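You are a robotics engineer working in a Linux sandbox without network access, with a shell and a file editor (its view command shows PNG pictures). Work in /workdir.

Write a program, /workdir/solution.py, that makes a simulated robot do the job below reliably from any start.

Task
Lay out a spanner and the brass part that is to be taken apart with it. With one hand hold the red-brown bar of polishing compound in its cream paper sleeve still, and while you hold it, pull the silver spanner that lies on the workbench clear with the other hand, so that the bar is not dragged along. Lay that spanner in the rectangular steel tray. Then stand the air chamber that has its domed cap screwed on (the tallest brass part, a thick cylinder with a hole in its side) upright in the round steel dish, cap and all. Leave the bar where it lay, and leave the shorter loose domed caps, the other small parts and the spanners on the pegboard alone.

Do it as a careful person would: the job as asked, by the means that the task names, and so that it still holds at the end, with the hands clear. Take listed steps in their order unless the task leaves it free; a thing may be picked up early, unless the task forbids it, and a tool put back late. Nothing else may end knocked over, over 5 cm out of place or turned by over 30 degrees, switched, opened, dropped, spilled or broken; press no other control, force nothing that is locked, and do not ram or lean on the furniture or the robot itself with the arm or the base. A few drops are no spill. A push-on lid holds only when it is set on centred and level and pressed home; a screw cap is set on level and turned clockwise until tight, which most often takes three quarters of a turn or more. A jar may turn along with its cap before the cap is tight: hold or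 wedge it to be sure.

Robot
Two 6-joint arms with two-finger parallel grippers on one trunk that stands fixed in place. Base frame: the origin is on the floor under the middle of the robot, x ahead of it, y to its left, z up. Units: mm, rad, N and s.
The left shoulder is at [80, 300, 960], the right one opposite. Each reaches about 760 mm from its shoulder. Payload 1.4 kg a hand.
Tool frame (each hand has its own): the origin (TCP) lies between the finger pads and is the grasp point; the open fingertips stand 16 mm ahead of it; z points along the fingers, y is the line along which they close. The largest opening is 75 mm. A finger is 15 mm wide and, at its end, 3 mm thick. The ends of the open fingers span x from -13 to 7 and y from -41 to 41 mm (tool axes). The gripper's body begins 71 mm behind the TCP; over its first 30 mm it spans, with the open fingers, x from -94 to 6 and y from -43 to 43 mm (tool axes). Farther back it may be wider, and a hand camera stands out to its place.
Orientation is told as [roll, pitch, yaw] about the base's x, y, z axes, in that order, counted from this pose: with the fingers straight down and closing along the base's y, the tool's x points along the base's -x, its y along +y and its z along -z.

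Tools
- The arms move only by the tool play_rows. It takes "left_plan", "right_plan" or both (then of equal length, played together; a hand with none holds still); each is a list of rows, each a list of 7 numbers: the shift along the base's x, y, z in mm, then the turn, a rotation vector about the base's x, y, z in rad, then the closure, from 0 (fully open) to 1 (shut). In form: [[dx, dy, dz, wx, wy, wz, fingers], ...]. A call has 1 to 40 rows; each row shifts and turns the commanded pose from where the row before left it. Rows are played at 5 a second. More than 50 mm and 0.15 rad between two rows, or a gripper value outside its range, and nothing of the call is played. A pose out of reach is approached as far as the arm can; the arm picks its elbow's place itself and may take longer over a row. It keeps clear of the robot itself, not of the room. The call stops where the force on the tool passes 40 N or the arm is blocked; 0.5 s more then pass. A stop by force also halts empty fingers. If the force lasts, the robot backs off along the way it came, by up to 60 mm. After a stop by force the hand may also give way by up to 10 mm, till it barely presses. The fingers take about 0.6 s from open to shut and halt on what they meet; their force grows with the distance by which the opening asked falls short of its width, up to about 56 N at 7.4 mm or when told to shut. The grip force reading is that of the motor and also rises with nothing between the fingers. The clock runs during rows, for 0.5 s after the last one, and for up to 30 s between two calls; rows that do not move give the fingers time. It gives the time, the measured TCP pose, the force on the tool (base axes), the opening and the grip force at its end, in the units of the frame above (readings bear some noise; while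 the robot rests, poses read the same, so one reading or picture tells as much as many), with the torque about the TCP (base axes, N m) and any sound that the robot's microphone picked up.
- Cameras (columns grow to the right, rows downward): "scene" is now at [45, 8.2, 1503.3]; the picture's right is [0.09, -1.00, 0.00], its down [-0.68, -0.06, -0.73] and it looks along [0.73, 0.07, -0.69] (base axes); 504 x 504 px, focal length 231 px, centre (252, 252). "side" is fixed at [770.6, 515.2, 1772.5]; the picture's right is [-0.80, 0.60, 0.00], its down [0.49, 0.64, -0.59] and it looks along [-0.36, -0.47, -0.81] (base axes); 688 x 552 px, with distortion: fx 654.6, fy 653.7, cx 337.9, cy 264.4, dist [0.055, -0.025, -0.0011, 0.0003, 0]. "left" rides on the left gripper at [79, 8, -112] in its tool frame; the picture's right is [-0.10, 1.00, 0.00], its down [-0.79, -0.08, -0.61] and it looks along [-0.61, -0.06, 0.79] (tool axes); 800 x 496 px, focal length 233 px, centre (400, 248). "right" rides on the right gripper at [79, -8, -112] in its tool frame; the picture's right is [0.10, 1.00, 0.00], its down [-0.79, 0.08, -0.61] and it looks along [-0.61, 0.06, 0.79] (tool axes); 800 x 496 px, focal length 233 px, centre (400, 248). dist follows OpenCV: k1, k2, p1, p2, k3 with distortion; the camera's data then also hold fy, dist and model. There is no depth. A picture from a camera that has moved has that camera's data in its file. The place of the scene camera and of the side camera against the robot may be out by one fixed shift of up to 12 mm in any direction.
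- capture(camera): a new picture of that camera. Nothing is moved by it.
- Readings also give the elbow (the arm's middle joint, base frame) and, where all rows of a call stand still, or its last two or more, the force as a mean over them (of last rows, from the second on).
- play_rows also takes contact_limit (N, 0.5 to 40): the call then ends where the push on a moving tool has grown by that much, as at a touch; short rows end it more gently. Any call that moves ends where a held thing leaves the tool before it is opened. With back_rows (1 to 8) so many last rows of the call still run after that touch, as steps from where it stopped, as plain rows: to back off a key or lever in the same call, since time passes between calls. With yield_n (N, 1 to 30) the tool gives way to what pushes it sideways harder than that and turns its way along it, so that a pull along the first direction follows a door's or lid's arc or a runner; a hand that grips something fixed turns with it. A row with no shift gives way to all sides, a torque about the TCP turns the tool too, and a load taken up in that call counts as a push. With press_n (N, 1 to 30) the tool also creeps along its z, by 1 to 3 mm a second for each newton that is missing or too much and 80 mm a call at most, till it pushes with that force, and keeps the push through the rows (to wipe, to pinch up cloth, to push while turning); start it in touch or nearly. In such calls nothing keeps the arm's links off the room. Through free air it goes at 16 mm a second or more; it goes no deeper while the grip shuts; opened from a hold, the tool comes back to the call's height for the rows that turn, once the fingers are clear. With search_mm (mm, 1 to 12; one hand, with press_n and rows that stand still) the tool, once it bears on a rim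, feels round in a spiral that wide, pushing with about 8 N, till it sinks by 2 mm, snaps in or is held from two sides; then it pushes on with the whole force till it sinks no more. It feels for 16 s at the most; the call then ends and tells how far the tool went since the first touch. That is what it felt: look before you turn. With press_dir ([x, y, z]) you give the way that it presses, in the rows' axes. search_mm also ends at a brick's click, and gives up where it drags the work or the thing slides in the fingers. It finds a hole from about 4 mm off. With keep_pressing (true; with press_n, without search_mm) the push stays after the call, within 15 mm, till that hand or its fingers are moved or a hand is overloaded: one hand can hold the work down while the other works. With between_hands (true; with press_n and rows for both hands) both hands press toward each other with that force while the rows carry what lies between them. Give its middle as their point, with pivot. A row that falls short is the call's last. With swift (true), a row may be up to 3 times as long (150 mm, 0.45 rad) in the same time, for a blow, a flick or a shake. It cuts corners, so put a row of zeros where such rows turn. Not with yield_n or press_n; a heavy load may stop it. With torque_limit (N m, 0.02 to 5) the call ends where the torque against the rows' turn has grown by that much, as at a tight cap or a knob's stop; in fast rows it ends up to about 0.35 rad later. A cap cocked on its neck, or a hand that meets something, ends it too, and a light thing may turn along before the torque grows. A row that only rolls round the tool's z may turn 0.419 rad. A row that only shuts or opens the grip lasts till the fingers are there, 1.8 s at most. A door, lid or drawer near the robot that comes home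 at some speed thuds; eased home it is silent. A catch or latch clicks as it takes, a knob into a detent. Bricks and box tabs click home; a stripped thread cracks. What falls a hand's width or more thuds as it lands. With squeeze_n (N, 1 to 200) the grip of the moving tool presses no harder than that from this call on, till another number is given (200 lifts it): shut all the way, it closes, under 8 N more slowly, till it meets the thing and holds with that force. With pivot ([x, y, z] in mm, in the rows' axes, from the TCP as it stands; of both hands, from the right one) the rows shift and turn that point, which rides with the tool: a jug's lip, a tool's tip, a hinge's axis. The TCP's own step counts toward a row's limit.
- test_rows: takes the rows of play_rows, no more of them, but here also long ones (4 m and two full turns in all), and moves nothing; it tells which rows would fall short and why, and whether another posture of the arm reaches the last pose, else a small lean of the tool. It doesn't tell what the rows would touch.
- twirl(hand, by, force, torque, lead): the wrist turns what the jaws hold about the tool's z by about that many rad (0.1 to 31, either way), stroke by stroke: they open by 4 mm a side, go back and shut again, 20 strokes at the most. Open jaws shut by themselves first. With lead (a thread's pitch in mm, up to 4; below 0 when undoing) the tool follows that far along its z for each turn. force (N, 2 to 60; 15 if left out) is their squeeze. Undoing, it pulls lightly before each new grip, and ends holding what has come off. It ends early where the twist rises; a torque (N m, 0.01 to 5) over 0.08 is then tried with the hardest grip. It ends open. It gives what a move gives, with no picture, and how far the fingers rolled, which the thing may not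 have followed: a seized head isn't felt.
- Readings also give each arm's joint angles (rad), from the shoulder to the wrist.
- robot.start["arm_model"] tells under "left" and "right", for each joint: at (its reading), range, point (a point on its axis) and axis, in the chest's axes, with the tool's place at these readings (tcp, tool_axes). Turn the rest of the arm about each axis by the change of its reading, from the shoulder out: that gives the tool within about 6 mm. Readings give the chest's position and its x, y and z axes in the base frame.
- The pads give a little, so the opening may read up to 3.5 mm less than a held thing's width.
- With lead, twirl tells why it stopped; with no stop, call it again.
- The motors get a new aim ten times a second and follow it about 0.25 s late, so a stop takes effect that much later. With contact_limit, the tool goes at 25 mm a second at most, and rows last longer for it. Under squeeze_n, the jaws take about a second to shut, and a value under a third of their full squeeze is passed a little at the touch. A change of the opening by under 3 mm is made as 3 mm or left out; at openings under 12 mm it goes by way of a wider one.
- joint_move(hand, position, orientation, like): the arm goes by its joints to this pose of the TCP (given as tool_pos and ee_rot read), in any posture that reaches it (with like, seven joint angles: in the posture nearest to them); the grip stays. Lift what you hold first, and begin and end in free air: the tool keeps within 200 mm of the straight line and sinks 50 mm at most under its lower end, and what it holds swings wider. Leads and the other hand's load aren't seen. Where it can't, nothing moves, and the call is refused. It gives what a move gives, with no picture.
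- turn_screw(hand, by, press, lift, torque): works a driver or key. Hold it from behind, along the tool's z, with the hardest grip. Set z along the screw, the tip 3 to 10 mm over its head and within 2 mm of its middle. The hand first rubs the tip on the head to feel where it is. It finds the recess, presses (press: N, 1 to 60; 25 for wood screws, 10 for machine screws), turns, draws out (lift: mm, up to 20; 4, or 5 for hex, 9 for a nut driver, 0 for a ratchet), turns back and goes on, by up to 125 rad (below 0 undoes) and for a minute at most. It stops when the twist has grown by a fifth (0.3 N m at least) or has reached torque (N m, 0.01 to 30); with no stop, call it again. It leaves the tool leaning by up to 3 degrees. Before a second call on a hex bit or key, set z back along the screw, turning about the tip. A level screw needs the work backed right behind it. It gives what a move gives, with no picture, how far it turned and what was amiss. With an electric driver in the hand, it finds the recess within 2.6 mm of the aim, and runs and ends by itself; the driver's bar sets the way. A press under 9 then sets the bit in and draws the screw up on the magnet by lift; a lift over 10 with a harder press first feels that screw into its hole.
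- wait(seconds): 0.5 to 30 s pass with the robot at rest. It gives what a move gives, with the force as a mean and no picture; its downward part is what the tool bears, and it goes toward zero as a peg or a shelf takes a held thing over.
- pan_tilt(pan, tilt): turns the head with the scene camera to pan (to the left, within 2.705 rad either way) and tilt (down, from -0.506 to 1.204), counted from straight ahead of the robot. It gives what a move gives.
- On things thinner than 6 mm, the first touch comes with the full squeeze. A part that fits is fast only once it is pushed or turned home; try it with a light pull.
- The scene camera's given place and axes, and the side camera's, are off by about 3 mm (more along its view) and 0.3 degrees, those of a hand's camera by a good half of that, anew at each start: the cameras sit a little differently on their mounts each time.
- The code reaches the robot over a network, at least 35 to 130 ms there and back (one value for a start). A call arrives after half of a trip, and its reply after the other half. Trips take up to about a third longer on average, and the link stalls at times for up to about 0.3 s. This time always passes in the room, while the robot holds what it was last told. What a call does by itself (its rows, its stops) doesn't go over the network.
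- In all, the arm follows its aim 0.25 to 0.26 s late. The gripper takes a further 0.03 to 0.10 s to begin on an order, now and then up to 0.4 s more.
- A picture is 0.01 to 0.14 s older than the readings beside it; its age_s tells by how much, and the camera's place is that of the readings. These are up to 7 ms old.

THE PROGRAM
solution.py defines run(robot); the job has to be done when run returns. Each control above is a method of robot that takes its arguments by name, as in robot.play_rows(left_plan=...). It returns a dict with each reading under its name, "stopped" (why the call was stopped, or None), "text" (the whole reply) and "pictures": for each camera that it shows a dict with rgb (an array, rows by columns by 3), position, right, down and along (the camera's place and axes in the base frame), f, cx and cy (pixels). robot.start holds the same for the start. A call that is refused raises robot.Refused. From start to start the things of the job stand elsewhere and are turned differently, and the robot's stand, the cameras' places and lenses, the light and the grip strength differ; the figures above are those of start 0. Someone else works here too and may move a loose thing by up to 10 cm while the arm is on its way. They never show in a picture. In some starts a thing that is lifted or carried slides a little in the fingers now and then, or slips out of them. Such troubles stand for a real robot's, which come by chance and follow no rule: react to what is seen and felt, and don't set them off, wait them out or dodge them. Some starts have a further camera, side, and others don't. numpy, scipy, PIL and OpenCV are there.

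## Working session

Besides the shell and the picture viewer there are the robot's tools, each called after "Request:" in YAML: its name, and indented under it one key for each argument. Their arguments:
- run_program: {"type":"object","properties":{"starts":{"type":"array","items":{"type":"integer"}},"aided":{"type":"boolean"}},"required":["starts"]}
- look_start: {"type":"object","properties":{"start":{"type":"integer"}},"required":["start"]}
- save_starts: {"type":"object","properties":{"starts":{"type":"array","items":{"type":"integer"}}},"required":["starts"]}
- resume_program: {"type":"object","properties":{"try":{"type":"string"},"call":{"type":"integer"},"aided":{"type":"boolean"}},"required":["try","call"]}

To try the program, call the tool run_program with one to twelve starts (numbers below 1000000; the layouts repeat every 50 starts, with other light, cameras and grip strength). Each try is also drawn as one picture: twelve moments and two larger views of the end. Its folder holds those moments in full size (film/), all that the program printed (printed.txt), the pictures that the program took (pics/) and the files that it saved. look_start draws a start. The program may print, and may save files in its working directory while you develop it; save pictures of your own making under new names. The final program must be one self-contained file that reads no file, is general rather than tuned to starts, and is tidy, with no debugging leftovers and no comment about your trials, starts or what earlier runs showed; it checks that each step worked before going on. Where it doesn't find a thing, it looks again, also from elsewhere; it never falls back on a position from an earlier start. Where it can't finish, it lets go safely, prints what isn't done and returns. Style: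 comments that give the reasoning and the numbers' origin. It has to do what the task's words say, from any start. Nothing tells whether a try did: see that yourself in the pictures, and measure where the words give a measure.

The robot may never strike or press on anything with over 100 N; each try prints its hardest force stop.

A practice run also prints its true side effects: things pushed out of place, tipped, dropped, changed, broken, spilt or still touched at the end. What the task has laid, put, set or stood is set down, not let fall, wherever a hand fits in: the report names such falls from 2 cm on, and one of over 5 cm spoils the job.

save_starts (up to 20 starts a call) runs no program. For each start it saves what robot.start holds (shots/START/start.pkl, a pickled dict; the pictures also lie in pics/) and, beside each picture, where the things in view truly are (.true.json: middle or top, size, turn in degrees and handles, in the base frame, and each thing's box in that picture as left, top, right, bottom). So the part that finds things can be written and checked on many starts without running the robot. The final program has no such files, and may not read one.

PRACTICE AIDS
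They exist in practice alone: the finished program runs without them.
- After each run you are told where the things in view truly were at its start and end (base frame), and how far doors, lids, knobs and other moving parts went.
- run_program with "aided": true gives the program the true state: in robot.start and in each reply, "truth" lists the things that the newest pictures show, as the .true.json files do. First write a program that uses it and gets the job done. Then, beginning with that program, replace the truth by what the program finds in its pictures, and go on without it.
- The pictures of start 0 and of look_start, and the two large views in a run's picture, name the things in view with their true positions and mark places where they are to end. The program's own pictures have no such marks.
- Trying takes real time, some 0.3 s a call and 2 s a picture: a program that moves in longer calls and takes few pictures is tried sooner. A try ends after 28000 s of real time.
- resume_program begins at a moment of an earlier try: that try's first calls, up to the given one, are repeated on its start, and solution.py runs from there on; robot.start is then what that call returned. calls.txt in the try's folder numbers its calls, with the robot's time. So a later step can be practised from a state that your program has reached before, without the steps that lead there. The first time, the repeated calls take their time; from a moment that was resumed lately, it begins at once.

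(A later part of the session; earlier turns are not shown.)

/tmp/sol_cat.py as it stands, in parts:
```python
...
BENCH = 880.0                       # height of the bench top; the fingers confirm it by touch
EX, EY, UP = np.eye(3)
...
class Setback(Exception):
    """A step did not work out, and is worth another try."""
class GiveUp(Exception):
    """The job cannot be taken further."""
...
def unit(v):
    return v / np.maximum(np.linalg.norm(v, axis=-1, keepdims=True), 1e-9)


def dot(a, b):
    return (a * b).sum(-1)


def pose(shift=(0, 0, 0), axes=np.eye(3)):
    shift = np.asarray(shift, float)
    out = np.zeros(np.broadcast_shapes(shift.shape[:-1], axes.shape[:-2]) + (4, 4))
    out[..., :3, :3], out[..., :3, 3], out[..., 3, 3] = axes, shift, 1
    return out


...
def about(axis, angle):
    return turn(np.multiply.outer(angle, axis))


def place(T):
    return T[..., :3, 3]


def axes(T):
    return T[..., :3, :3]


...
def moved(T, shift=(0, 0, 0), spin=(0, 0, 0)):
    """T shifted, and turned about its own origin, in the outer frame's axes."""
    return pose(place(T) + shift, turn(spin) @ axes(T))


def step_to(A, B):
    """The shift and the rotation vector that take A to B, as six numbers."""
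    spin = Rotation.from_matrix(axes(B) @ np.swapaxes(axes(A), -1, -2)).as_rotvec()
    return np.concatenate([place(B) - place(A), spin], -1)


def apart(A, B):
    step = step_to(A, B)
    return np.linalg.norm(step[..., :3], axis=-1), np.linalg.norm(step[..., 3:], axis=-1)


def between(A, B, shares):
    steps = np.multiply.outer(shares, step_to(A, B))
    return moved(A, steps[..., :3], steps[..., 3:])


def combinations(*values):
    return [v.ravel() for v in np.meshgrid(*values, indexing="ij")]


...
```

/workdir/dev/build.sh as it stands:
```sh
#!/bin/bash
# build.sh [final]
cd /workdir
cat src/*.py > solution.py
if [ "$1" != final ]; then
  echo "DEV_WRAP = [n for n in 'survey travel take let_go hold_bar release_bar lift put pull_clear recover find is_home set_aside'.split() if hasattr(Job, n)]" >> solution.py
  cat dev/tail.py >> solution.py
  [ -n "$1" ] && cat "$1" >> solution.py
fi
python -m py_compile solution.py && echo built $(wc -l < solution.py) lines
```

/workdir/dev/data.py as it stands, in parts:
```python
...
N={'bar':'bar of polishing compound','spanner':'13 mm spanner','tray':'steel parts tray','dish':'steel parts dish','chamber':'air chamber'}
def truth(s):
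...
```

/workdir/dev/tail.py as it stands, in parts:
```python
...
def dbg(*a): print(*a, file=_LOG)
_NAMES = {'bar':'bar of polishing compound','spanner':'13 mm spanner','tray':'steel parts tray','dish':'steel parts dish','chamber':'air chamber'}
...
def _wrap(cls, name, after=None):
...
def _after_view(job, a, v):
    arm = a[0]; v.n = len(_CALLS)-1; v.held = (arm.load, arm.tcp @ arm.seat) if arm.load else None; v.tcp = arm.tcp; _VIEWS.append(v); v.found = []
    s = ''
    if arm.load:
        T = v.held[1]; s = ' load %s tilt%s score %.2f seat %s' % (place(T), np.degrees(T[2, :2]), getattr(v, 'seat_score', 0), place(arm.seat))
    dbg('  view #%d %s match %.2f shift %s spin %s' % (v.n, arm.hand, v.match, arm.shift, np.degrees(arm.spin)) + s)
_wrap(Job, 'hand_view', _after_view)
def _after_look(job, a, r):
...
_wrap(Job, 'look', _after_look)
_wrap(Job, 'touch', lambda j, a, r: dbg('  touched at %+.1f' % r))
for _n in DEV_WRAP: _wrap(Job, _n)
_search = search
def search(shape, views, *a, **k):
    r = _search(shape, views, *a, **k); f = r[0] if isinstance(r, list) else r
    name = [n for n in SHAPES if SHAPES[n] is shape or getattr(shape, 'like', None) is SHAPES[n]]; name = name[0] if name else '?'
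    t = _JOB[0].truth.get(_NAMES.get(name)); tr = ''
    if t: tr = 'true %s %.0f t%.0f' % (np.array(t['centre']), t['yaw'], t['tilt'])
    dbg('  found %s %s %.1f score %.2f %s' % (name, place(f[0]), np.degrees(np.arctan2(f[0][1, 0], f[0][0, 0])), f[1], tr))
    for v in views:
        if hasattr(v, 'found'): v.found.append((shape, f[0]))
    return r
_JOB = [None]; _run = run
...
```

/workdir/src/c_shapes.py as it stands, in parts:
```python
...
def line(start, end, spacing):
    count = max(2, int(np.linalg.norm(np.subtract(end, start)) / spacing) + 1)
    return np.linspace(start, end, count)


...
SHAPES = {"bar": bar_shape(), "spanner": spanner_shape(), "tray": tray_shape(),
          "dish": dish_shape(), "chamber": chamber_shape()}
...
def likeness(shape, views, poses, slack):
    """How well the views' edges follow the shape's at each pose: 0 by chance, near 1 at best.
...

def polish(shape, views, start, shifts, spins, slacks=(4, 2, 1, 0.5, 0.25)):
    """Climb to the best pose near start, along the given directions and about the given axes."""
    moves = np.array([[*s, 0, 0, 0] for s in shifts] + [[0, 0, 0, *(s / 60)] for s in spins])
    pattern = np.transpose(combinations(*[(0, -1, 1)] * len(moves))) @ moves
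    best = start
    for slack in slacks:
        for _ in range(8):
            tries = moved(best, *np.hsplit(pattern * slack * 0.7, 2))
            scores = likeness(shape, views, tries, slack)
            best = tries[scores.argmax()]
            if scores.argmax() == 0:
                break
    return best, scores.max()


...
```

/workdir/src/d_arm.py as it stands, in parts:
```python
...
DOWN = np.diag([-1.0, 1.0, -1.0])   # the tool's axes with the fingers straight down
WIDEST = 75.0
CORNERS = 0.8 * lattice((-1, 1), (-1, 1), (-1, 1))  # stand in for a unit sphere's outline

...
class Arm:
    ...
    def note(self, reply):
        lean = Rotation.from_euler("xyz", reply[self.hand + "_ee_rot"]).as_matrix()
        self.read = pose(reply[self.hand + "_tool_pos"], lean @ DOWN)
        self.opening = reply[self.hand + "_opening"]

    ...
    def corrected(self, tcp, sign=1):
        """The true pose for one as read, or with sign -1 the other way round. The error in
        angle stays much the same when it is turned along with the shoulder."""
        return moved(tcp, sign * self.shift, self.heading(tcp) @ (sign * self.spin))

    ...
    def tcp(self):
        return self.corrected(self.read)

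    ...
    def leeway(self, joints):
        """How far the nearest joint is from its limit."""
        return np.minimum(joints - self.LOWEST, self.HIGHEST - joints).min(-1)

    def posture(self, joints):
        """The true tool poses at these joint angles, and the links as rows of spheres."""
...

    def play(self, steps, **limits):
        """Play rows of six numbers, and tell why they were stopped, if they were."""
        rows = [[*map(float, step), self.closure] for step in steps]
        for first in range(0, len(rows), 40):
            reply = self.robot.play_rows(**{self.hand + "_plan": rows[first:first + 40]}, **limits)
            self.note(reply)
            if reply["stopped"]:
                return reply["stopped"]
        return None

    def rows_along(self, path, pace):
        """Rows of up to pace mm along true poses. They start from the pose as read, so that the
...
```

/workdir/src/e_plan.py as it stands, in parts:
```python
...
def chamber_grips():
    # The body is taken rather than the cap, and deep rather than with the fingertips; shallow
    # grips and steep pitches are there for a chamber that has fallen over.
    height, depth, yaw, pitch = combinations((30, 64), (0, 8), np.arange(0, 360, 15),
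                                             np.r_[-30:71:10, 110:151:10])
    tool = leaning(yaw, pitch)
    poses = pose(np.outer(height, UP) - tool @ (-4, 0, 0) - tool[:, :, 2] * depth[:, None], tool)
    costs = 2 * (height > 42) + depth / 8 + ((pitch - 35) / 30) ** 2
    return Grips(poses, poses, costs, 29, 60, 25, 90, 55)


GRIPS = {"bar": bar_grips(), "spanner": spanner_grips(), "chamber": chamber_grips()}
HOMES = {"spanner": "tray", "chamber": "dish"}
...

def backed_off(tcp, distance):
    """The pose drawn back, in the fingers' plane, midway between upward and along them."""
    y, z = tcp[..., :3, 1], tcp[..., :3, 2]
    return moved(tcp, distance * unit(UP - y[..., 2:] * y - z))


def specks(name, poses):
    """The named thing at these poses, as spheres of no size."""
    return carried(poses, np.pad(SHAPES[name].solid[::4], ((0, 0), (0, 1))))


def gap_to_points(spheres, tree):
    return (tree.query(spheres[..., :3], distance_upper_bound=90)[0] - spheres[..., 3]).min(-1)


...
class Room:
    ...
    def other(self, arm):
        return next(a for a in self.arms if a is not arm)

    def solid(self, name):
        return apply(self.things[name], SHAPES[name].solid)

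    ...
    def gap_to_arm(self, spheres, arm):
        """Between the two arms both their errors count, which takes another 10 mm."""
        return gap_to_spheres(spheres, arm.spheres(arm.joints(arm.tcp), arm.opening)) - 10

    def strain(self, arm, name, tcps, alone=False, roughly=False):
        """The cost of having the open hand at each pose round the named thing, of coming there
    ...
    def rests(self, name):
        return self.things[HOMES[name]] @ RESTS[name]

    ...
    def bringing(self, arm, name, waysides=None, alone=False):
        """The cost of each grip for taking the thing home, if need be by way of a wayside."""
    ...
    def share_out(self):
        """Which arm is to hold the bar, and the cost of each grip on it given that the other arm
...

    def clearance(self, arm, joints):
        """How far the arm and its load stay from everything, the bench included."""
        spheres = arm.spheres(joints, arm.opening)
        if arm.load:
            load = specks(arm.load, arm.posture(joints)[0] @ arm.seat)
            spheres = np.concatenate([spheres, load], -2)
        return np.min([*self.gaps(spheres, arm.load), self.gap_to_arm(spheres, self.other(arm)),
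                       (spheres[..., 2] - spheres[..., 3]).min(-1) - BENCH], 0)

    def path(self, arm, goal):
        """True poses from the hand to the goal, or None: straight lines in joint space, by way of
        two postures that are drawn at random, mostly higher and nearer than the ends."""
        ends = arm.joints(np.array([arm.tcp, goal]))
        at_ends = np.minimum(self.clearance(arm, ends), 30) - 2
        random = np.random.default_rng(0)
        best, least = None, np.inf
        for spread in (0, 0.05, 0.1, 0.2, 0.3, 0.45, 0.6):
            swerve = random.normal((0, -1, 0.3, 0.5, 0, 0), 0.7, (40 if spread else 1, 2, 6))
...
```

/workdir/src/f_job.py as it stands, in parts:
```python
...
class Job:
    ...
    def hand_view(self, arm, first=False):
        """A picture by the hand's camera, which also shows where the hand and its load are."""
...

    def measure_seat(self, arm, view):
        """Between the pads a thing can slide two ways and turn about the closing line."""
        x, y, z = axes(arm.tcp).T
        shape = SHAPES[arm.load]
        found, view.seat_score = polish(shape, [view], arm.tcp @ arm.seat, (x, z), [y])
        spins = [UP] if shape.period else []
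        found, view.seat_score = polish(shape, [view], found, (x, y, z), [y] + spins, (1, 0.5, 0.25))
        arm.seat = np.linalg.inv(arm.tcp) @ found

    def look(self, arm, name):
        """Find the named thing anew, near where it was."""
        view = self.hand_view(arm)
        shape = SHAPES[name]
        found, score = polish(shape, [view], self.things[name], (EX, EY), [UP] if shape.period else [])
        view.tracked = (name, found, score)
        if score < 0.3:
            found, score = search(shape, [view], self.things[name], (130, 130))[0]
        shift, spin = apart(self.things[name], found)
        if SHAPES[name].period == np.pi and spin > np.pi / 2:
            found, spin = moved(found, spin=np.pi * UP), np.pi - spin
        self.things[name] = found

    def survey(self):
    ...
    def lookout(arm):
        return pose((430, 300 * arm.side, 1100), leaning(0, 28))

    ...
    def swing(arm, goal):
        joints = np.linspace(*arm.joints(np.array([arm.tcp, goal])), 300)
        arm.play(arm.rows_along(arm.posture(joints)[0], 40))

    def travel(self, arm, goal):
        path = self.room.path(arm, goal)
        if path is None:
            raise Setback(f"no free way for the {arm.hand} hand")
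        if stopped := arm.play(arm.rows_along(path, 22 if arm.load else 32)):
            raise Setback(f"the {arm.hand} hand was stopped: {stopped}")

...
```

View /tmp/o.png

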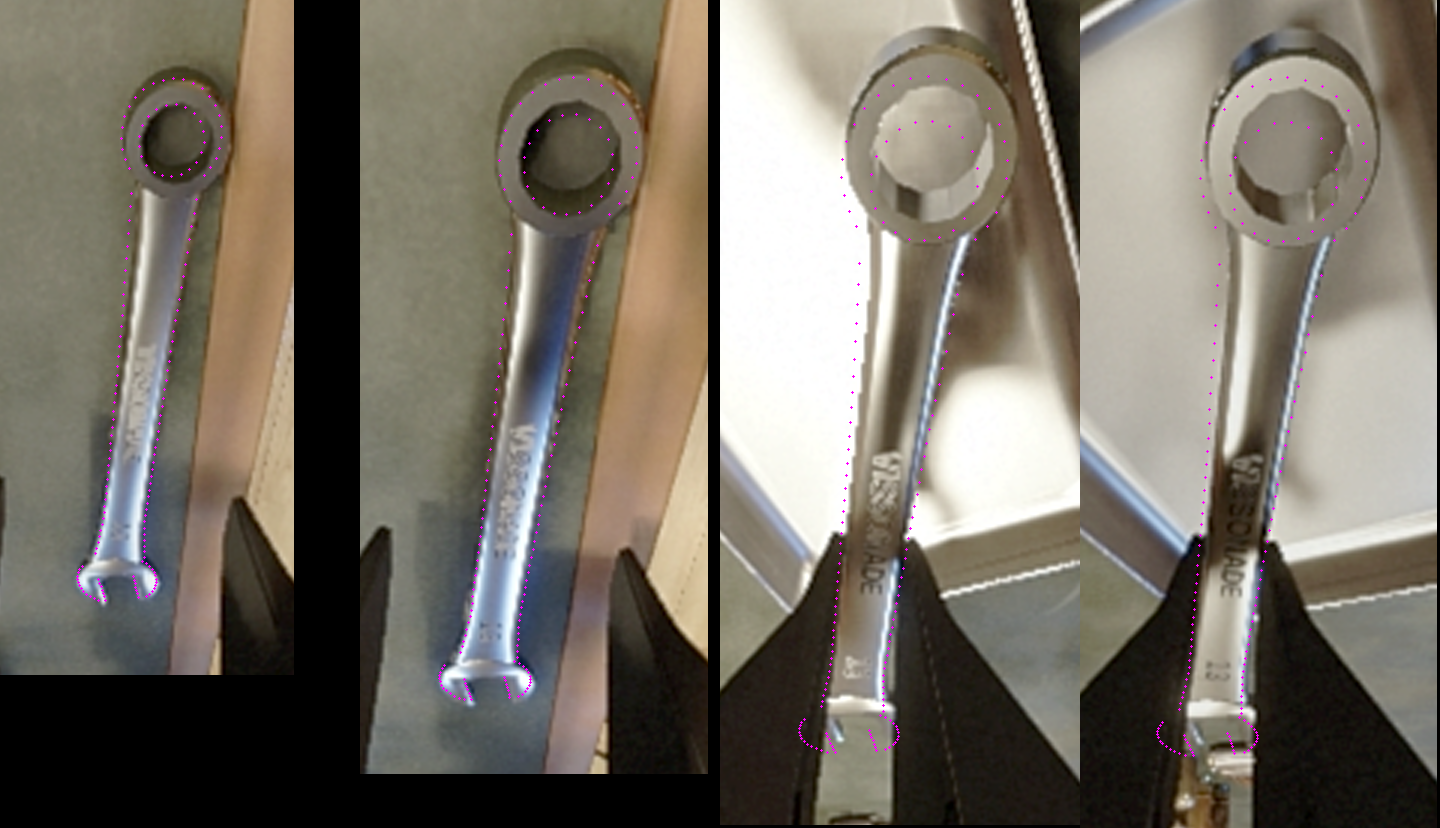

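```bash
cd /workdir && python - <<'EOF'
p='/workdir/src/d_arm.py'; s=open(p).read()
old=s[s.index("    def play(self"):]
new='''    def play(self, steps, **options):
        """Play rows of six numbers with the present closure."""
        rows = [[*map(float, step), self.closure] for step in steps]
        for first in range(0, len(rows), 40):
            reply = self.robot.play_rows(**{self.hand + "_plan": rows[first:first + 40]}, **options)
            self.note(reply)
            if self.load and self.opening < EMPTY:
                raise Setback(f"the {self.load} has slipped out")
            if reply["stopped"]:
                raise Setback(reply["stopped"])

    def follow(self, path, pace, pause=0):
        """Follow true poses at up to pace mm a row. The rows start from the pose as read, so the
        lead that the command has over the soft joints is kept."""
        path = np.concatenate([self.read[None], self.corrected(path, -1)])
        shift, spin = apart(path[:-1], path[1:])
        progress = np.r_[0, np.cumsum(np.maximum(shift / pace, spin / min(0.13, pace / 200)))]
        path = path[np.searchsorted(progress, np.linspace(0, progress[-1], int(progress[-1]) + 2))]
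        self.play(np.pad(step_to(path[:-1], path[1:]), ((0, pause), (0, 0))))

    def line_to(self, goal, pace=15):
        """A straight move, and a row's rest in which the joints creep to their place."""
        self.follow(between(self.tcp, goal, np.linspace(0, 1, 200)), pace, pause=1)

    def distance(self, goal, way):
        return dot(place(self.tcp) - place(goal), way)

    def withdraw(self, way, distance):
        """Friction swallows up to 20 mm when the arm turns back, so the rest is asked for again."""
        start = self.tcp
        for _ in range(4):
            if self.distance(start, way) < distance - 6:
                self.line_to(moved(start, distance * way), 12)

    def align(self, goal, way, tolerance):
        """Bring the hand onto the line that leads from the goal along way."""
        for _ in range(6):
            aim = moved(goal, self.distance(goal, way) * way)
            shift, spin = apart(self.tcp, aim)
            if shift < tolerance and spin < tolerance / 80:
                break
            self.line_to(between(self.tcp, aim, 0.8))

    def descend(self, goal, way, until):
        """Come down the line that leads from the goal along way, until that far before the goal
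        or until something bears the hand. Returns the distance left.

        The force reading jumps with the joints' friction, so a touch is told by the hand falling
        behind its command instead; the arm gives by about 1 mm for 0.4 N. All steps go the same
        way, and friction takes its share only once, at the outset.
        """
        left, behind, under_way = self.distance(goal, way), 0, False
        while left > until + 1.5 and behind < (30 if not under_way else 7 if left < 6 else 16):
            step = min(np.clip(left / 2, 5, 20), left - until)
            self.line_to(moved(goal, (left - step) * way), 10)
            made = left - self.distance(goal, way)
            left, behind = left - made, max(behind + step - made, 0)
            if made > step / 2 and not under_way:
                behind, under_way = 0, True
        return left

    def set_fingers(self, opening, squeeze=200):
        """Rows that stand still give the fingers the second that they need."""
        self.closure = float(np.clip(1 - opening / WIDEST, 0, 1))
        self.play(np.zeros((6, 6)), squeeze_n=squeeze)


'''
s=s.replace(old,new).replace("WIDEST = 75.0\n","WIDEST, EMPTY = 75.0, 7.0           # the fingers' opening at most, and with nothing between them\n")
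open(p,'w').write(s)

p='/workdir/src/c_shapes.py'; s=open(p).read()
old=s[s.index("def polish("):s.index("def search(")]
new='''def varied(start, steps, pivot):
    """Poses from rows of a shift and a turn about the pivot, a point in the thing's frame."""
    return moved(start @ pose(pivot), steps[:, :3], steps[:, 3:]) @ pose(-pivot)


def polish(shape, views, start, shifts, spins, slacks=(4, 2, 1, 0.5, 0.25), pivot=np.zeros(3)):
    """Climb to the best pose near start, along the given directions and about the given axes."""
    # A turn of 1/60 rad moves a thing's outline by about 1 mm.
    moves = np.array([[*s, 0, 0, 0] for s in shifts] + [[0, 0, 0, *(s / 60)] for s in spins])
    pattern = np.transpose(combinations(*[(0, -1, 1)] * len(moves))) @ moves
    best = start
    for slack in slacks:
        for _ in range(8):
            tries = varied(best, pattern * slack * 0.7, pivot)
            scores = likeness(shape, views, tries, slack)
            best = tries[scores.argmax()]
            if scores.argmax() == 0:
                break
    return best, scores.max()


'''
s=s.replace(old,new)
open(p,'w').write(s)

p='/workdir/src/e_plan.py'; s=open(p).read()
old=s[s.index("def backed_off("):s.index("def specks(")]
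new='''def way_out(tcp):
    """The direction in the fingers' plane that is midway between upward and back along them."""
    y, z = tcp[..., :3, 1], tcp[..., :3, 2]
    return unit(UP - y[..., 2:] * y - z)


def backed_off(tcp, distance):
    return moved(tcp, distance * way_out(tcp))


'''
s=s.replace(old,new).replace("np.r_[-30:71:10, 110:151:10]","np.arange(-90, 101, 10)")
s=s.replace("    def clearance(self",'''    def pull_path(self, arm):
        """True poses that draw the held spanner up a shallow slope, as far away from the bar as
        there is room for, 120 mm at most."""
        heading, length = combinations(np.arange(16) * np.pi / 8, (0, 40, 80, 120))
        pulls = about(UP, heading)[..., 0] * length[:, None] + GRIPS["spanner"].lift * UP
        paths = moved(arm.tcp, np.linspace(0, 1, 13)[:, None, None] * pulls)
        joints = arm.joints(paths)
        # At the outset the spanner may lie close to things; it only must not get closer.
        gaps = self.clearance(arm, joints, bench=False)
        lack = np.maximum(np.minimum(gaps[0] - 1, 15) - gaps, 0).max(0)
        lack += 1000 * np.maximum(np.minimum(arm.leeway(joints[0]), 0.1) - arm.leeway(joints), 0).max(0)
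        from_bar = gap_to_points(specks("spanner", paths[-1] @ arm.seat), cKDTree(self.solid("bar")), 999)
        from_tray = np.linalg.norm(place(paths[-1]) - place(self.things["tray"]), axis=1)
        return paths[:, np.argmax(from_bar + length - 0.5 * from_tray - 100 * lack)]

    def clearance(self''')
s=s.replace('''def gap_to_points(spheres, tree):
    return (tree.query(spheres[..., :3], distance_upper_bound=90)[0] - spheres[..., 3]).min(-1)''','''def gap_to_points(spheres, tree, horizon=90):
    return (tree.query(spheres[..., :3], distance_upper_bound=horizon)[0] - spheres[..., 3]).min(-1)''')
old=s[s.index("    def clearance(self"):s.index("    def path(self")]
new='''    def clearance(self, arm, joints, bench=True):
        """How far the arm and its load stay from everything."""
        spheres = arm.spheres(joints, arm.opening)
        if arm.load:
            load = specks(arm.load, arm.posture(joints)[0] @ arm.seat)
            spheres = np.concatenate([spheres, load], -2)
        gaps = [*self.gaps(spheres, arm.load), self.gap_to_arm(spheres, self.other(arm))]
        return np.min(gaps + [(spheres[..., 2] - spheres[..., 3]).min(-1) - BENCH] * bench, 0)

'''
s=s.replace(old,new)
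open(p,'w').write(s)

p='/workdir/src/f_job.py'; s=open(p).read()
old=s[s.index("    def measure_seat("):s.index("    def look(")]
new='''    def measure_seat(self, arm, view):
        """Between the pads a thing can slide along its length and swing about the closing line."""
        shape, start = SHAPES[arm.load], arm.tcp @ arm.seat
        along, closing = start[:3, 0 if shape.period else 2], arm.tcp[:3, 1]
        pivot = (np.linalg.inv(arm.seat) @ (-3, 0, 12 if shape.period else 0, 1))[:3]
        slide, swing, aside = combinations(np.arange(-16, 17, 2), np.arange(-12, 13) * 0.04, (-2, 0, 2))
        steps = np.hstack([np.outer(slide, along) + np.outer(aside, closing), np.outer(swing, closing)])
        tries = varied(start, steps, pivot)
        start = tries[np.argmax(likeness(shape, [view], tries, 1.5) - 0.002 * abs(slide) - 0.1 * abs(swing))]
        found, view.seat_score = polish(shape, [view], start, (along, closing),
                                        (closing, np.cross(along, closing)), (1, 0.5, 0.25), pivot)
        arm.seat = np.linalg.inv(arm.tcp) @ found

'''
s=s.replace(old,new)
s=s.replace("arm.play(arm.rows_along(arm.posture(joints)[0], 40))","arm.follow(arm.posture(joints)[0], 40)")
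old=s[s.index("        if stopped := arm.play(arm.rows_along(path"):]
new='''        arm.follow(path, 22 if arm.load else 32)

    # ------------------------------------------------------------ handling

    def take(self, arm, name, grip):
        grips = GRIPS[name]

        def target():
            return self.things[name] @ grips.poses[grip]

        arm.set_fingers(grips.opening)
        self.travel(arm, backed_off(target(), grips.stand_off))
        self.look(arm, name)
        way = way_out(target())
        arm.align(target(), way, 6)
        arm.descend(target(), way, 24)
        self.look(arm, name)
        arm.align(target(), way, 3)
        left = arm.descend(target(), way, -12 if name == "spanner" else 0)
        arm.set_fingers(0, grips.squeeze)
        if not grips.width - 5 < arm.opening < grips.width + 8:
            raise Setback(f"the fingers missed the {name}")
        if name != "bar":
            arm.load, arm.seat = name, np.linalg.inv(grips.held[grip])

    def let_go(self, arm, name):
        grips = GRIPS[name]
        arm.load = None
        arm.set_fingers(grips.opening)
        arm.withdraw(way_out(arm.tcp), grips.stand_off)

    def hold_bar(self):
        cost, holder, hold, pull = self.room.share_out()
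        if holder is None:
            raise GiveUp("the bar and the spanner can't both be reached")
        self.take(holder, "bar", hold)
        self.holder = holder
        return self.room.other(holder), pull

    def release_bar(self):
        if self.holder:
            holder, self.holder = self.holder, None
            self.let_go(holder, "bar")
            self.travel(holder, self.lookout(holder))

    def pull_clear(self, arm):
        path = self.room.pull_path(arm)
        arm.line_to(path[-1], 12)
        arm.withdraw(UP, -arm.distance(path[-1], UP))

    def lift(self, arm):
        arm.withdraw(UP, GRIPS[arm.load].lift)

    def put(self, arm):
        name = arm.load
        grips, home = GRIPS[name], HOMES[name]
        costs = self.room.strain(arm, name, self.room.rests(name) @ np.linalg.inv(arm.seat))
        rest = costs.argmin()

        def target():
            return self.room.rests(name)[rest] @ np.linalg.inv(arm.seat)

        self.travel(arm, moved(target(), (grips.lift + 5) * UP))
        self.look(arm, home)
        arm.align(target(), UP, 4)
        arm.descend(target(), UP, grips.lift - 15)
        self.look(arm, home)
        arm.align(target(), UP, 1.5)
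        left = arm.descend(target(), UP, -15)
        self.look(arm, home)
        self.things[name] = arm.tcp @ arm.seat
        self.let_go(arm, name)


def run(robot):
    job = Job(robot)
    job.survey()
    arm, grip = job.hold_bar()
    job.take(arm, "spanner", grip)
    job.pull_clear(arm)
    job.hand_view(arm)
    job.put(arm)
    job.hand_view(arm)
    job.travel(arm, job.lookout(arm))
    job.release_bar()
    arm = job.arms[0]
    job.take(arm, "chamber", job.room.bringing(arm, "chamber").argmin())
    job.lift(arm)
    job.put(arm)
    job.hand_view(arm)
    job.travel(arm, job.lookout(arm))
    job.hand_view(arm)
'''
s=s.replace(old,new)
open(p,'w').write(s)
p='/workdir/dev/tail.py'; s=open(p).read()
s=s.replace("_wrap(Job, 'touch', lambda j, a, r: dbg('  touched at %+.1f' % r))","_wrap(Arm, 'descend', lambda j, a, r: dbg('  descended to %+.1f (until %d), off line %.1f' % (r, a[2], apart(j.tcp, moved(a[0], r*a[1]))[0])))")
s=s.replace("""seat %s' % (place(T), np.degrees(T[2, :2]), getattr(v, 'seat_score', 0), place(arm.seat))""","""seat %s' % (place(T), np.degrees(T[2, :2]), getattr(v, 'seat_score', 0), place(arm.seat))
        t = _JOB[0].truth.get(_NAMES[arm.load])
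        if t: s += ' true %s y%.0f t%.0f' % (np.array(t['centre']), t['yaw'], t['tilt'])""")
open(p,'w').write(s)
EOF
dev/build.sh
```

```text
built 1304 lines
```

Request:
run_program:
  starts: [3,6,10,13,20,25]
  aided: true

```text
start 3: the program ran to its end; ended at 134 s after 95 calls; force stops 0; side effects: none; picture: runs/008_start3/film.png
truly, at the start (base frame, mm): bar of polishing compound middle [497.0, 98.0, 893.0], turned -137.0 degrees; 13 mm spanner middle [465.0, -43.0, 884.0], turned -163.0 degrees; parts tray top [425.0, -311.0, 884.0], turned -105.0 degrees; air chamber middle [550.0, 190.0, 901.0], turned -90.0 degrees; dish top [549.0, 389.0, 894.0], turned -72.0 degrees; steel parts tray middle [425.0, -311.0, 891.0], turned -105.0 degrees; steel parts dish middle [549.0, 389.0, 901.0], turned -72.0 degrees; domed cap middle [550.0, 190.0, 942.0], turned -90.0 degrees; threaded pipe nipple middle [638.0, 248.0, 886.0], turned -77.0 degrees; threaded pipe nipple middle [643.0, 236.0, 886.0], turned -77.0 degrees; threaded pipe nipple middle [649.0, 224.0, 886.0], turned -77.0 degrees; threaded pipe nipple middle [652.0, 210.0, 886.0], turned -81.0 degrees; threaded pipe nipple middle [653.0, 197.0, 886.0], turned -81.0 degrees; tin of wax middle [630.0, -470.0, 891.0], turned -90.0 degrees; lid of the wax tin middle [630.0, -470.0, 900.0], turned -90.0 degrees; vent button middle [670.0, -335.0, 912.0], slid to -0.0 (shut 0.0, open 4.0)
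truly, at the end (base frame, mm): bar of polishing compound middle [499.0, 96.0, 893.0], turned -137.0 degrees; 13 mm spanner middle [423.0, -307.0, 888.0], turned -135.0 degrees; parts tray top [422.0, -305.0, 884.0], turned -105.0 degrees; air chamber middle [549.0, 386.0, 915.0], turned -90.0 degrees; dish top [549.0, 389.0, 894.0], turned -72.0 degrees; domed cap middle [549.0, 386.0, 956.0], turned -90.0 degrees; steel parts tray middle [422.0, -305.0, 891.0], turned -105.0 degrees; steel parts dish middle [549.0, 389.0, 901.0], turned -72.0 degrees; clamp ram middle [690.0, -280.0, 1050.0], slid to 0.0 (shut 0.0, open 32.0); hand pump middle [680.0, -380.0, 1003.0], slid to -0.0 (shut 0.0, open 40.0); clamp lever middle [710.0, -258.0, 1090.0], turned to 0.0 degrees (shut 0.0, open 90.0); sealing pad middle [690.0, -280.0, 983.0], slid to -0.0 (shut 0.0, open 13.0); threaded pipe nipple middle [638.0, 248.0, 886.0], turned -77.0 degrees; threaded pipe nipple middle [643.0, 236.0, 886.0], turned -77.0 degrees; threaded pipe nipple middle [649.0, 224.0, 886.0], turned -77.0 degrees; vent button middle [670.0, -335.0, 912.0], slid to -0.0 (shut 0.0, open 4.0)
truly, parts that move: vent button slides from 0 (shut) to 4 (open) mm: -0 at the start, -0 to -0 on the way, -0 at the end; sealing pad slides from 0 (shut) to 13 (open) mm: -0 at the start, -0 to -0 on the way, -0 at the end; hand pump slides from 0 (shut) to 40 (open) mm: -0 at the start, -0 to -0 on the way, -0 at the end; clamp ram slides from 0 (shut) to 32 (open) mm: 0 at the start, 0 to 0 on the way, 0 at the end; clamp lever turns from 0 (shut) to 90 (open) degrees: 0 at the start, 0 to 0 on the way, 0 at the end

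start 6: the program ran to its end; ended at 130 s after 94 calls; force stops 0; side effects: none; picture: runs/008_start6/film.png
truly, at the start (base frame, mm): bar of polishing compound middle [536.0, 119.0, 893.0], turned -167.0 degrees; 13 mm spanner middle [600.0, -175.0, 884.0], turned 172.0 degrees; parts tray top [452.0, -328.0, 884.0], turned -95.0 degrees; air chamber middle [600.0, 190.0, 901.0], turned -90.0 degrees; dish top [473.0, 355.0, 894.0], turned -123.0 degrees; steel parts tray middle [452.0, -328.0, 891.0], turned -95.0 degrees; steel parts dish middle [473.0, 355.0, 901.0], turned -123.0 degrees; domed cap middle [600.0, 190.0, 942.0], turned -90.0 degrees; threaded pipe nipple middle [688.0, 248.0, 886.0], turned -77.0 degrees; threaded pipe nipple middle [693.0, 236.0, 886.0], turned -77.0 degrees; threaded pipe nipple middle [699.0, 224.0, 886.0], turned -77.0 degrees; threaded pipe nipple middle [702.0, 210.0, 886.0], turned -81.0 degrees; threaded pipe nipple middle [703.0, 197.0, 886.0], turned -81.0 degrees; tin of wax middle [680.0, -470.0, 891.0], turned -90.0 degrees; lid of the wax tin middle [680.0, -470.0, 900.0], turned -90.0 degrees; vent button middle [720.0, -335.0, 912.0], slid to -0.0 (shut 0.0, open 4.0)
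truly, at the end (base frame, mm): bar of polishing compound middle [536.0, 120.0, 893.0], turned -167.0 degrees; 13 mm spanner middle [448.0, -335.0, 888.0], turned 118.0 degrees; parts tray top [446.0, -335.0, 884.0], turned -92.0 degrees; air chamber middle [485.0, 354.0, 915.0], turned -99.0 degrees; dish top [473.0, 355.0, 894.0], turned -123.0 degrees; domed cap middle [485.0, 354.0, 956.0], turned -99.0 degrees; steel parts dish middle [473.0, 355.0, 901.0], turned -123.0 degrees; steel parts tray middle [446.0, -335.0, 891.0], turned -92.0 degrees; clamp ram middle [740.0, -280.0, 1050.0], slid to 0.0 (shut 0.0, open 32.0); hand pump middle [730.0, -380.0, 1003.0], slid to -0.0 (shut 0.0, open 40.0); clamp lever middle [760.0, -258.0, 1090.0], turned to 0.0 degrees (shut 0.0, open 90.0); sealing pad middle [740.0, -280.0, 983.0], slid to -0.0 (shut 0.0, open 13.0); threaded pipe nipple middle [688.0, 248.0, 886.0], turned -77.0 degrees; threaded pipe nipple middle [693.0, 236.0, 886.0], turned -77.0 degrees; vent button middle [720.0, -335.0, 912.0], slid to -0.0 (shut 0.0, open 4.0); threaded pipe nipple middle [699.0, 224.0, 886.0], turned -77.0 degrees
truly, parts that move: vent button slides from 0 (shut) to 4 (open) mm: -0 at the start, -0 to -0 on the way, -0 at the end; sealing pad slides from 0 (shut) to 13 (open) mm: -0 at the start, -0 to -0 on the way, -0 at the end; hand pump slides from 0 (shut) to 40 (open) mm: -0 at the start, -0 to -0 on the way, -0 at the end; clamp ram slides from 0 (shut) to 32 (open) mm: 0 at the start, 0 to 0 on the way, 0 at the end; clamp lever turns from 0 (shut) to 90 (open) degrees: 0 at the start, 0 to 0 on the way, 0 at the end

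start 10: the program ran to its end; ended at 61 s after 38 calls; force stops 0; side effects: compound bar is still touched; spanner is still touched; picture: runs/008_start10/film.png
truly, at the start (base frame, mm): bar of polishing compound middle [407.0, 21.0, 893.0], turned 44.0 degrees; 13 mm spanner middle [599.0, -7.0, 884.0], turned -94.0 degrees; parts tray top [540.0, -236.0, 884.0], turned 36.0 degrees; air chamber middle [550.0, 190.0, 901.0], turned -90.0 degrees; dish top [436.0, 231.0, 894.0], turned -177.0 degrees; steel parts dish middle [436.0, 231.0, 901.0], turned -177.0 degrees; steel parts tray middle [540.0, -236.0, 891.0], turned 36.0 degrees; domed cap middle [550.0, 190.0, 942.0], turned -90.0 degrees; threaded pipe nipple middle [638.0, 248.0, 886.0], turned -77.0 degrees; threaded pipe nipple middle [643.0, 236.0, 886.0], turned -77.0 degrees; threaded pipe nipple middle [649.0, 224.0, 886.0], turned -77.0 degrees; threaded pipe nipple middle [652.0, 210.0, 886.0], turned -81.0 degrees; threaded pipe nipple middle [653.0, 197.0, 886.0], turned -81.0 degrees; threaded pipe nipple middle [659.0, 185.0, 886.0], turned -79.0 degrees; threaded pipe nipple middle [660.0, 172.0, 886.0], turned -80.0 degrees; tin of wax middle [630.0, -470.0, 891.0], turned -90.0 degrees
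truly, at the end (base frame, mm): bar of polishing compound middle [406.0, 22.0, 894.0], turned 45.0 degrees; 13 mm spanner middle [606.0, -4.0, 884.0], turned -103.0 degrees; parts tray top [540.0, -236.0, 884.0], turned 36.0 degrees; air chamber middle [550.0, 190.0, 901.0], turned -90.0 degrees; dish top [436.0, 231.0, 894.0], turned -177.0 degrees; short burner tube middle [702.0, 10.0, 886.0], turned 82.0 degrees; burner tube middle [706.0, 24.0, 886.0], turned 74.0 degrees; burner tube middle [712.0, 39.0, 886.0], turned -95.0 degrees; burner tube middle [712.0, 52.0, 886.0], turned -94.0 degrees; burner tube middle [713.0, 64.0, 886.0], turned -94.0 degrees; knurled ring nut middle [708.0, 79.0, 884.0], turned -90.0 degrees; short domed cap middle [754.0, 21.0, 900.0], turned -90.0 degrees; knurled ring nut middle [709.0, 94.0, 884.0], turned -90.0 degrees; knurled ring nut middle [726.0, 77.0, 884.0], turned -90.0 degrees; knurled ring nut middle [725.0, 93.0, 884.0], turned -90.0 degrees; knurled ring nut middle [709.0, 110.0, 884.0], turned -90.0 degrees
truly, parts that move: vent button slides from 0 (shut) to 4 (open) mm: -0 at the start, -0 to -0 on the way, -0 at the end; parts scale tare button slides from 0 (shut) to 2 (open) mm: -0 at the start, -0 to -0 on the way, -0 at the end; sealing pad slides from 0 (shut) to 13 (open) mm: -0 at the start, -0 to -0 on the way, -0 at the end; hand pump slides from 0 (shut) to 40 (open) mm: -0 at the start, -0 to -0 on the way, -0 at the end; clamp ram slides from 0 (shut) to 32 (open) mm: 0 at the start, 0 to 0 on the way, 0 at the end; clamp lever turns from 0 (shut) to 90 (open) degrees: 0 at the start, 0 to 0 on the way, 0 at the end
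 raise Setback(f"the fingers missed the {name}")
<run_path>.Setback: the fingers missed the spanner

start 13: the program ran to its end; ended at 143 s after 103 calls; force stops 0; side effects: none; picture: runs/008_start13/film.png
truly, at the start (base frame, mm): bar of polishing compound middle [537.0, 67.0, 893.0], turned 4.0 degrees; 13 mm spanner middle [611.0, -91.0, 884.0], turned 28.0 degrees; parts tray top [607.0, -264.0, 884.0], turned 123.0 degrees; air chamber middle [650.0, 190.0, 901.0], turned -90.0 degrees; dish top [524.0, 279.0, 894.0], turned 95.0 degrees; steel parts tray middle [607.0, -264.0, 891.0], turned 123.0 degrees; steel parts dish middle [524.0, 279.0, 901.0], turned 95.0 degrees; domed cap middle [650.0, 190.0, 942.0], turned -90.0 degrees; tin of wax middle [730.0, -470.0, 891.0], turned -90.0 degrees; lid of the wax tin middle [730.0, -470.0, 900.0], turned -90.0 degrees; vent button middle [770.0, -335.0, 912.0], slid to -0.0 (shut 0.0, open 4.0); sealing pad middle [790.0, -280.0, 983.0], slid to -0.0 (shut 0.0, open 13.0); hand pump middle [780.0, -380.0, 1003.0], slid to -0.0 (shut 0.0, open 40.0); clamp ram middle [790.0, -280.0, 1050.0], slid to 0.0 (shut 0.0, open 32.0); threaded pipe nipple middle [738.0, 248.0, 886.0], turned -77.0 degrees; threaded pipe nipple middle [743.0, 236.0, 886.0], turned -77.0 degrees
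truly, at the end (base frame, mm): bar of polishing compound middle [537.0, 67.0, 893.0], turned 5.0 degrees; 13 mm spanner middle [595.0, -258.0, 897.0], turned -27.0 degrees; parts tray top [606.0, -264.0, 884.0], turned 122.0 degrees; air chamber middle [524.0, 282.0, 915.0], turned -89.0 degrees; dish top [524.0, 279.0, 894.0], turned 95.0 degrees; domed cap middle [524.0, 282.0, 956.0], turned -89.0 degrees; steel parts dish middle [524.0, 279.0, 901.0], turned 95.0 degrees; steel parts tray middle [606.0, -264.0, 891.0], turned 122.0 degrees; clamp ram middle [790.0, -280.0, 1050.0], slid to 0.0 (shut 0.0, open 32.0); hand pump middle [780.0, -380.0, 1003.0], slid to -0.0 (shut 0.0, open 40.0); sealing pad middle [790.0, -280.0, 983.0], slid to -0.0 (shut 0.0, open 13.0); threaded pipe nipple middle [738.0, 248.0, 886.0], turned -77.0 degrees; clamp lever middle [810.0, -258.0, 1090.0], turned to 0.0 degrees (shut 0.0, open 90.0); threaded pipe nipple middle [743.0, 236.0, 886.0], turned -77.0 degrees; vent button middle [770.0, -335.0, 912.0], slid to -0.0 (shut 0.0, open 4.0); threaded pipe nipple middle [749.0, 224.0, 886.0], turned -77.0 degrees
truly, parts that move: vent button slides from 0 (shut) to 4 (open) mm: -0 at the start, -0 to -0 on the way, -0 at the end; sealing pad slides from 0 (shut) to 13 (open) mm: -0 at the start, -0 to -0 on the way, -0 at the end; hand pump slides from 0 (shut) to 40 (open) mm: -0 at the start, -0 to -0 on the way, -0 at the end; clamp ram slides from 0 (shut) to 32 (open) mm: 0 at the start, 0 to 0 on the way, 0 at the end; parts scale tare button slides from 0 (shut) to 2 (open) mm: -0 at the start, -0 to -0 on the way, -0 at the end; clamp lever turns from 0 (shut) to 90 (open) degrees: 0 at the start, 0 to 0 on the way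, 0 at the end

start 20: the program ran to its end; ended at 138 s after 96 calls; force stops 0; side effects: none; picture: runs/008_start20/film.png
truly, at the start (base frame, mm): bar of polishing compound middle [460.0, 43.0, 893.0], turned 54.0 degrees; 13 mm spanner middle [547.0, -141.0, 884.0], turned 53.0 degrees; parts tray top [461.0, -370.0, 884.0], turned -78.0 degrees; air chamber middle [600.0, 140.0, 901.0], turned -90.0 degrees; dish top [521.0, 362.0, 894.0], turned 0.0 degrees; steel parts tray middle [461.0, -370.0, 891.0], turned -78.0 degrees; steel parts dish middle [521.0, 362.0, 901.0], turned 0.0 degrees; domed cap middle [600.0, 140.0, 942.0], turned -90.0 degrees; threaded pipe nipple middle [688.0, 198.0, 886.0], turned -77.0 degrees; threaded pipe nipple middle [693.0, 186.0, 886.0], turned -77.0 degrees; threaded pipe nipple middle [699.0, 174.0, 886.0], turned -77.0 degrees; threaded pipe nipple middle [702.0, 160.0, 886.0], turned -81.0 degrees; threaded pipe nipple middle [703.0, 147.0, 886.0], turned -81.0 degrees; threaded pipe nipple middle [729.0, 214.0, 886.0], turned -73.0 degrees; threaded pipe nipple middle [709.0, 135.0, 886.0], turned -79.0 degrees; tin of wax middle [680.0, -520.0, 891.0], turned -90.0 degrees
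truly, at the end (base frame, mm): bar of polishing compound middle [459.0, 44.0, 893.0], turned 53.0 degrees; 13 mm spanner middle [463.0, -368.0, 888.0], turned -46.0 degrees; parts tray top [464.0, -370.0, 884.0], turned -76.0 degrees; air chamber middle [529.0, 357.0, 915.0], turned -91.0 degrees; dish top [521.0, 362.0, 894.0], turned 0.0 degrees; domed cap middle [529.0, 357.0, 956.0], turned -91.0 degrees; steel parts dish middle [521.0, 362.0, 901.0], turned 0.0 degrees; steel parts tray middle [464.0, -370.0, 891.0], turned -76.0 degrees; clamp ram middle [740.0, -330.0, 1050.0], slid to 0.0 (shut 0.0, open 32.0); clamp lever middle [760.0, -308.0, 1090.0], turned to 0.0 degrees (shut 0.0, open 90.0); sealing pad middle [740.0, -330.0, 983.0], slid to -0.0 (shut 0.0, open 13.0); hand pump middle [730.0, -430.0, 1003.0], slid to -0.0 (shut 0.0, open 40.0); threaded pipe nipple middle [688.0, 198.0, 886.0], turned -77.0 degrees; vent button middle [720.0, -385.0, 912.0], slid to -0.0 (shut 0.0, open 4.0); threaded pipe nipple middle [693.0, 186.0, 886.0], turned -77.0 degrees; threaded pipe nipple middle [699.0, 174.0, 886.0], turned -77.0 degrees
truly, parts that move: clamp ram slides from 0 (shut) to 32 (open) mm: 0 at the start, 0 to 0 on the way, 0 at the end; hand pump slides from 0 (shut) to 40 (open) mm: -0 at the start, -0 to -0 on the way, -0 at the end; clamp lever turns from 0 (shut) to 90 (open) degrees: 0 at the start, 0 to 0 on the way, 0 at the end; sealing pad slides from 0 (shut) to 13 (open) mm: -0 at the start, -0 to -0 on the way, -0 at the end; vent button slides from 0 (shut) to 4 (open) mm: -0 at the start, -0 to -0 on the way, -0 at the end

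start 25: the program ran to its end; ended at 138 s after 97 calls; force stops 0; side effects: none; picture: runs/008_start25/film.png
truly, at the start (base frame, mm): bar of polishing compound middle [394.0, 173.0, 893.0], turned -139.0 degrees; 13 mm spanner middle [532.0, -32.0, 884.0], turned -29.0 degrees; parts tray top [538.0, -225.0, 884.0], turned -172.0 degrees; air chamber middle [550.0, 240.0, 901.0], turned -90.0 degrees; dish top [470.0, 423.0, 894.0], turned 71.0 degrees; steel parts dish middle [470.0, 423.0, 901.0], turned 71.0 degrees; steel parts tray middle [538.0, -225.0, 891.0], turned -172.0 degrees; domed cap middle [550.0, 240.0, 942.0], turned -90.0 degrees; threaded pipe nipple middle [638.0, 298.0, 886.0], turned -77.0 degrees; threaded pipe nipple middle [643.0, 286.0, 886.0], turned -77.0 degrees; threaded pipe nipple middle [649.0, 274.0, 886.0], turned -77.0 degrees; tin of wax middle [630.0, -420.0, 891.0], turned -90.0 degrees; lid of the wax tin middle [630.0, -420.0, 900.0], turned -90.0 degrees; threaded pipe nipple middle [652.0, 260.0, 886.0], turned -81.0 degrees; threaded pipe nipple middle [653.0, 247.0, 886.0], turned -81.0 degrees; threaded pipe nipple middle [659.0, 235.0, 886.0], turned -79.0 degrees
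truly, at the end (base frame, mm): bar of polishing compound middle [395.0, 172.0, 893.0], turned -139.0 degrees; 13 mm spanner middle [538.0, -232.0, 888.0], turned 36.0 degrees; parts tray top [537.0, -231.0, 884.0], turned -175.0 degrees; air chamber middle [466.0, 423.0, 915.0], turned -90.0 degrees; dish top [470.0, 423.0, 894.0], turned 71.0 degrees; domed cap middle [466.0, 423.0, 956.0], turned -90.0 degrees; steel parts dish middle [470.0, 423.0, 901.0], turned 71.0 degrees; steel parts tray middle [537.0, -231.0, 891.0], turned -175.0 degrees; hand pump middle [680.0, -330.0, 1003.0], slid to -0.0 (shut 0.0, open 40.0); clamp ram middle [690.0, -230.0, 1050.0], slid to 0.0 (shut 0.0, open 32.0); sealing pad middle [690.0, -230.0, 983.0], slid to -0.0 (shut 0.0, open 13.0); clamp lever middle [710.0, -208.0, 1090.0], turned to 0.0 degrees (shut 0.0, open 90.0); threaded pipe nipple middle [638.0, 298.0, 886.0], turned -77.0 degrees; vent button middle [670.0, -285.0, 912.0], slid to -0.0 (shut 0.0, open 4.0); threaded pipe nipple middle [643.0, 286.0, 886.0], turned -77.0 degrees; lid of the wax tin middle [630.0, -420.0, 900.0], turned -90.0 degrees
truly, parts that move: vent button slides from 0 (shut) to 4 (open) mm: -0 at the start, -0 to -0 on the way, -0 at the end; hand pump slides from 0 (shut) to 40 (open) mm: -0 at the start, -0 to -0 on the way, -0 at the end; sealing pad slides from 0 (shut) to 13 (open) mm: -0 at the start, -0 to -0 on the way, -0 at the end; clamp ram slides from 0 (shut) to 32 (open) mm: 0 at the start, 0 to 0 on the way, 0 at the end; clamp lever turns from 0 (shut) to 90 (open) degrees: 0 at the start, 0 to 0 on the way, 0 at the end; gauge needle turns from 0 (shut) to 275 (open) degrees: -0 at the start, -0 to -0 on the way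, -0 at the end
```

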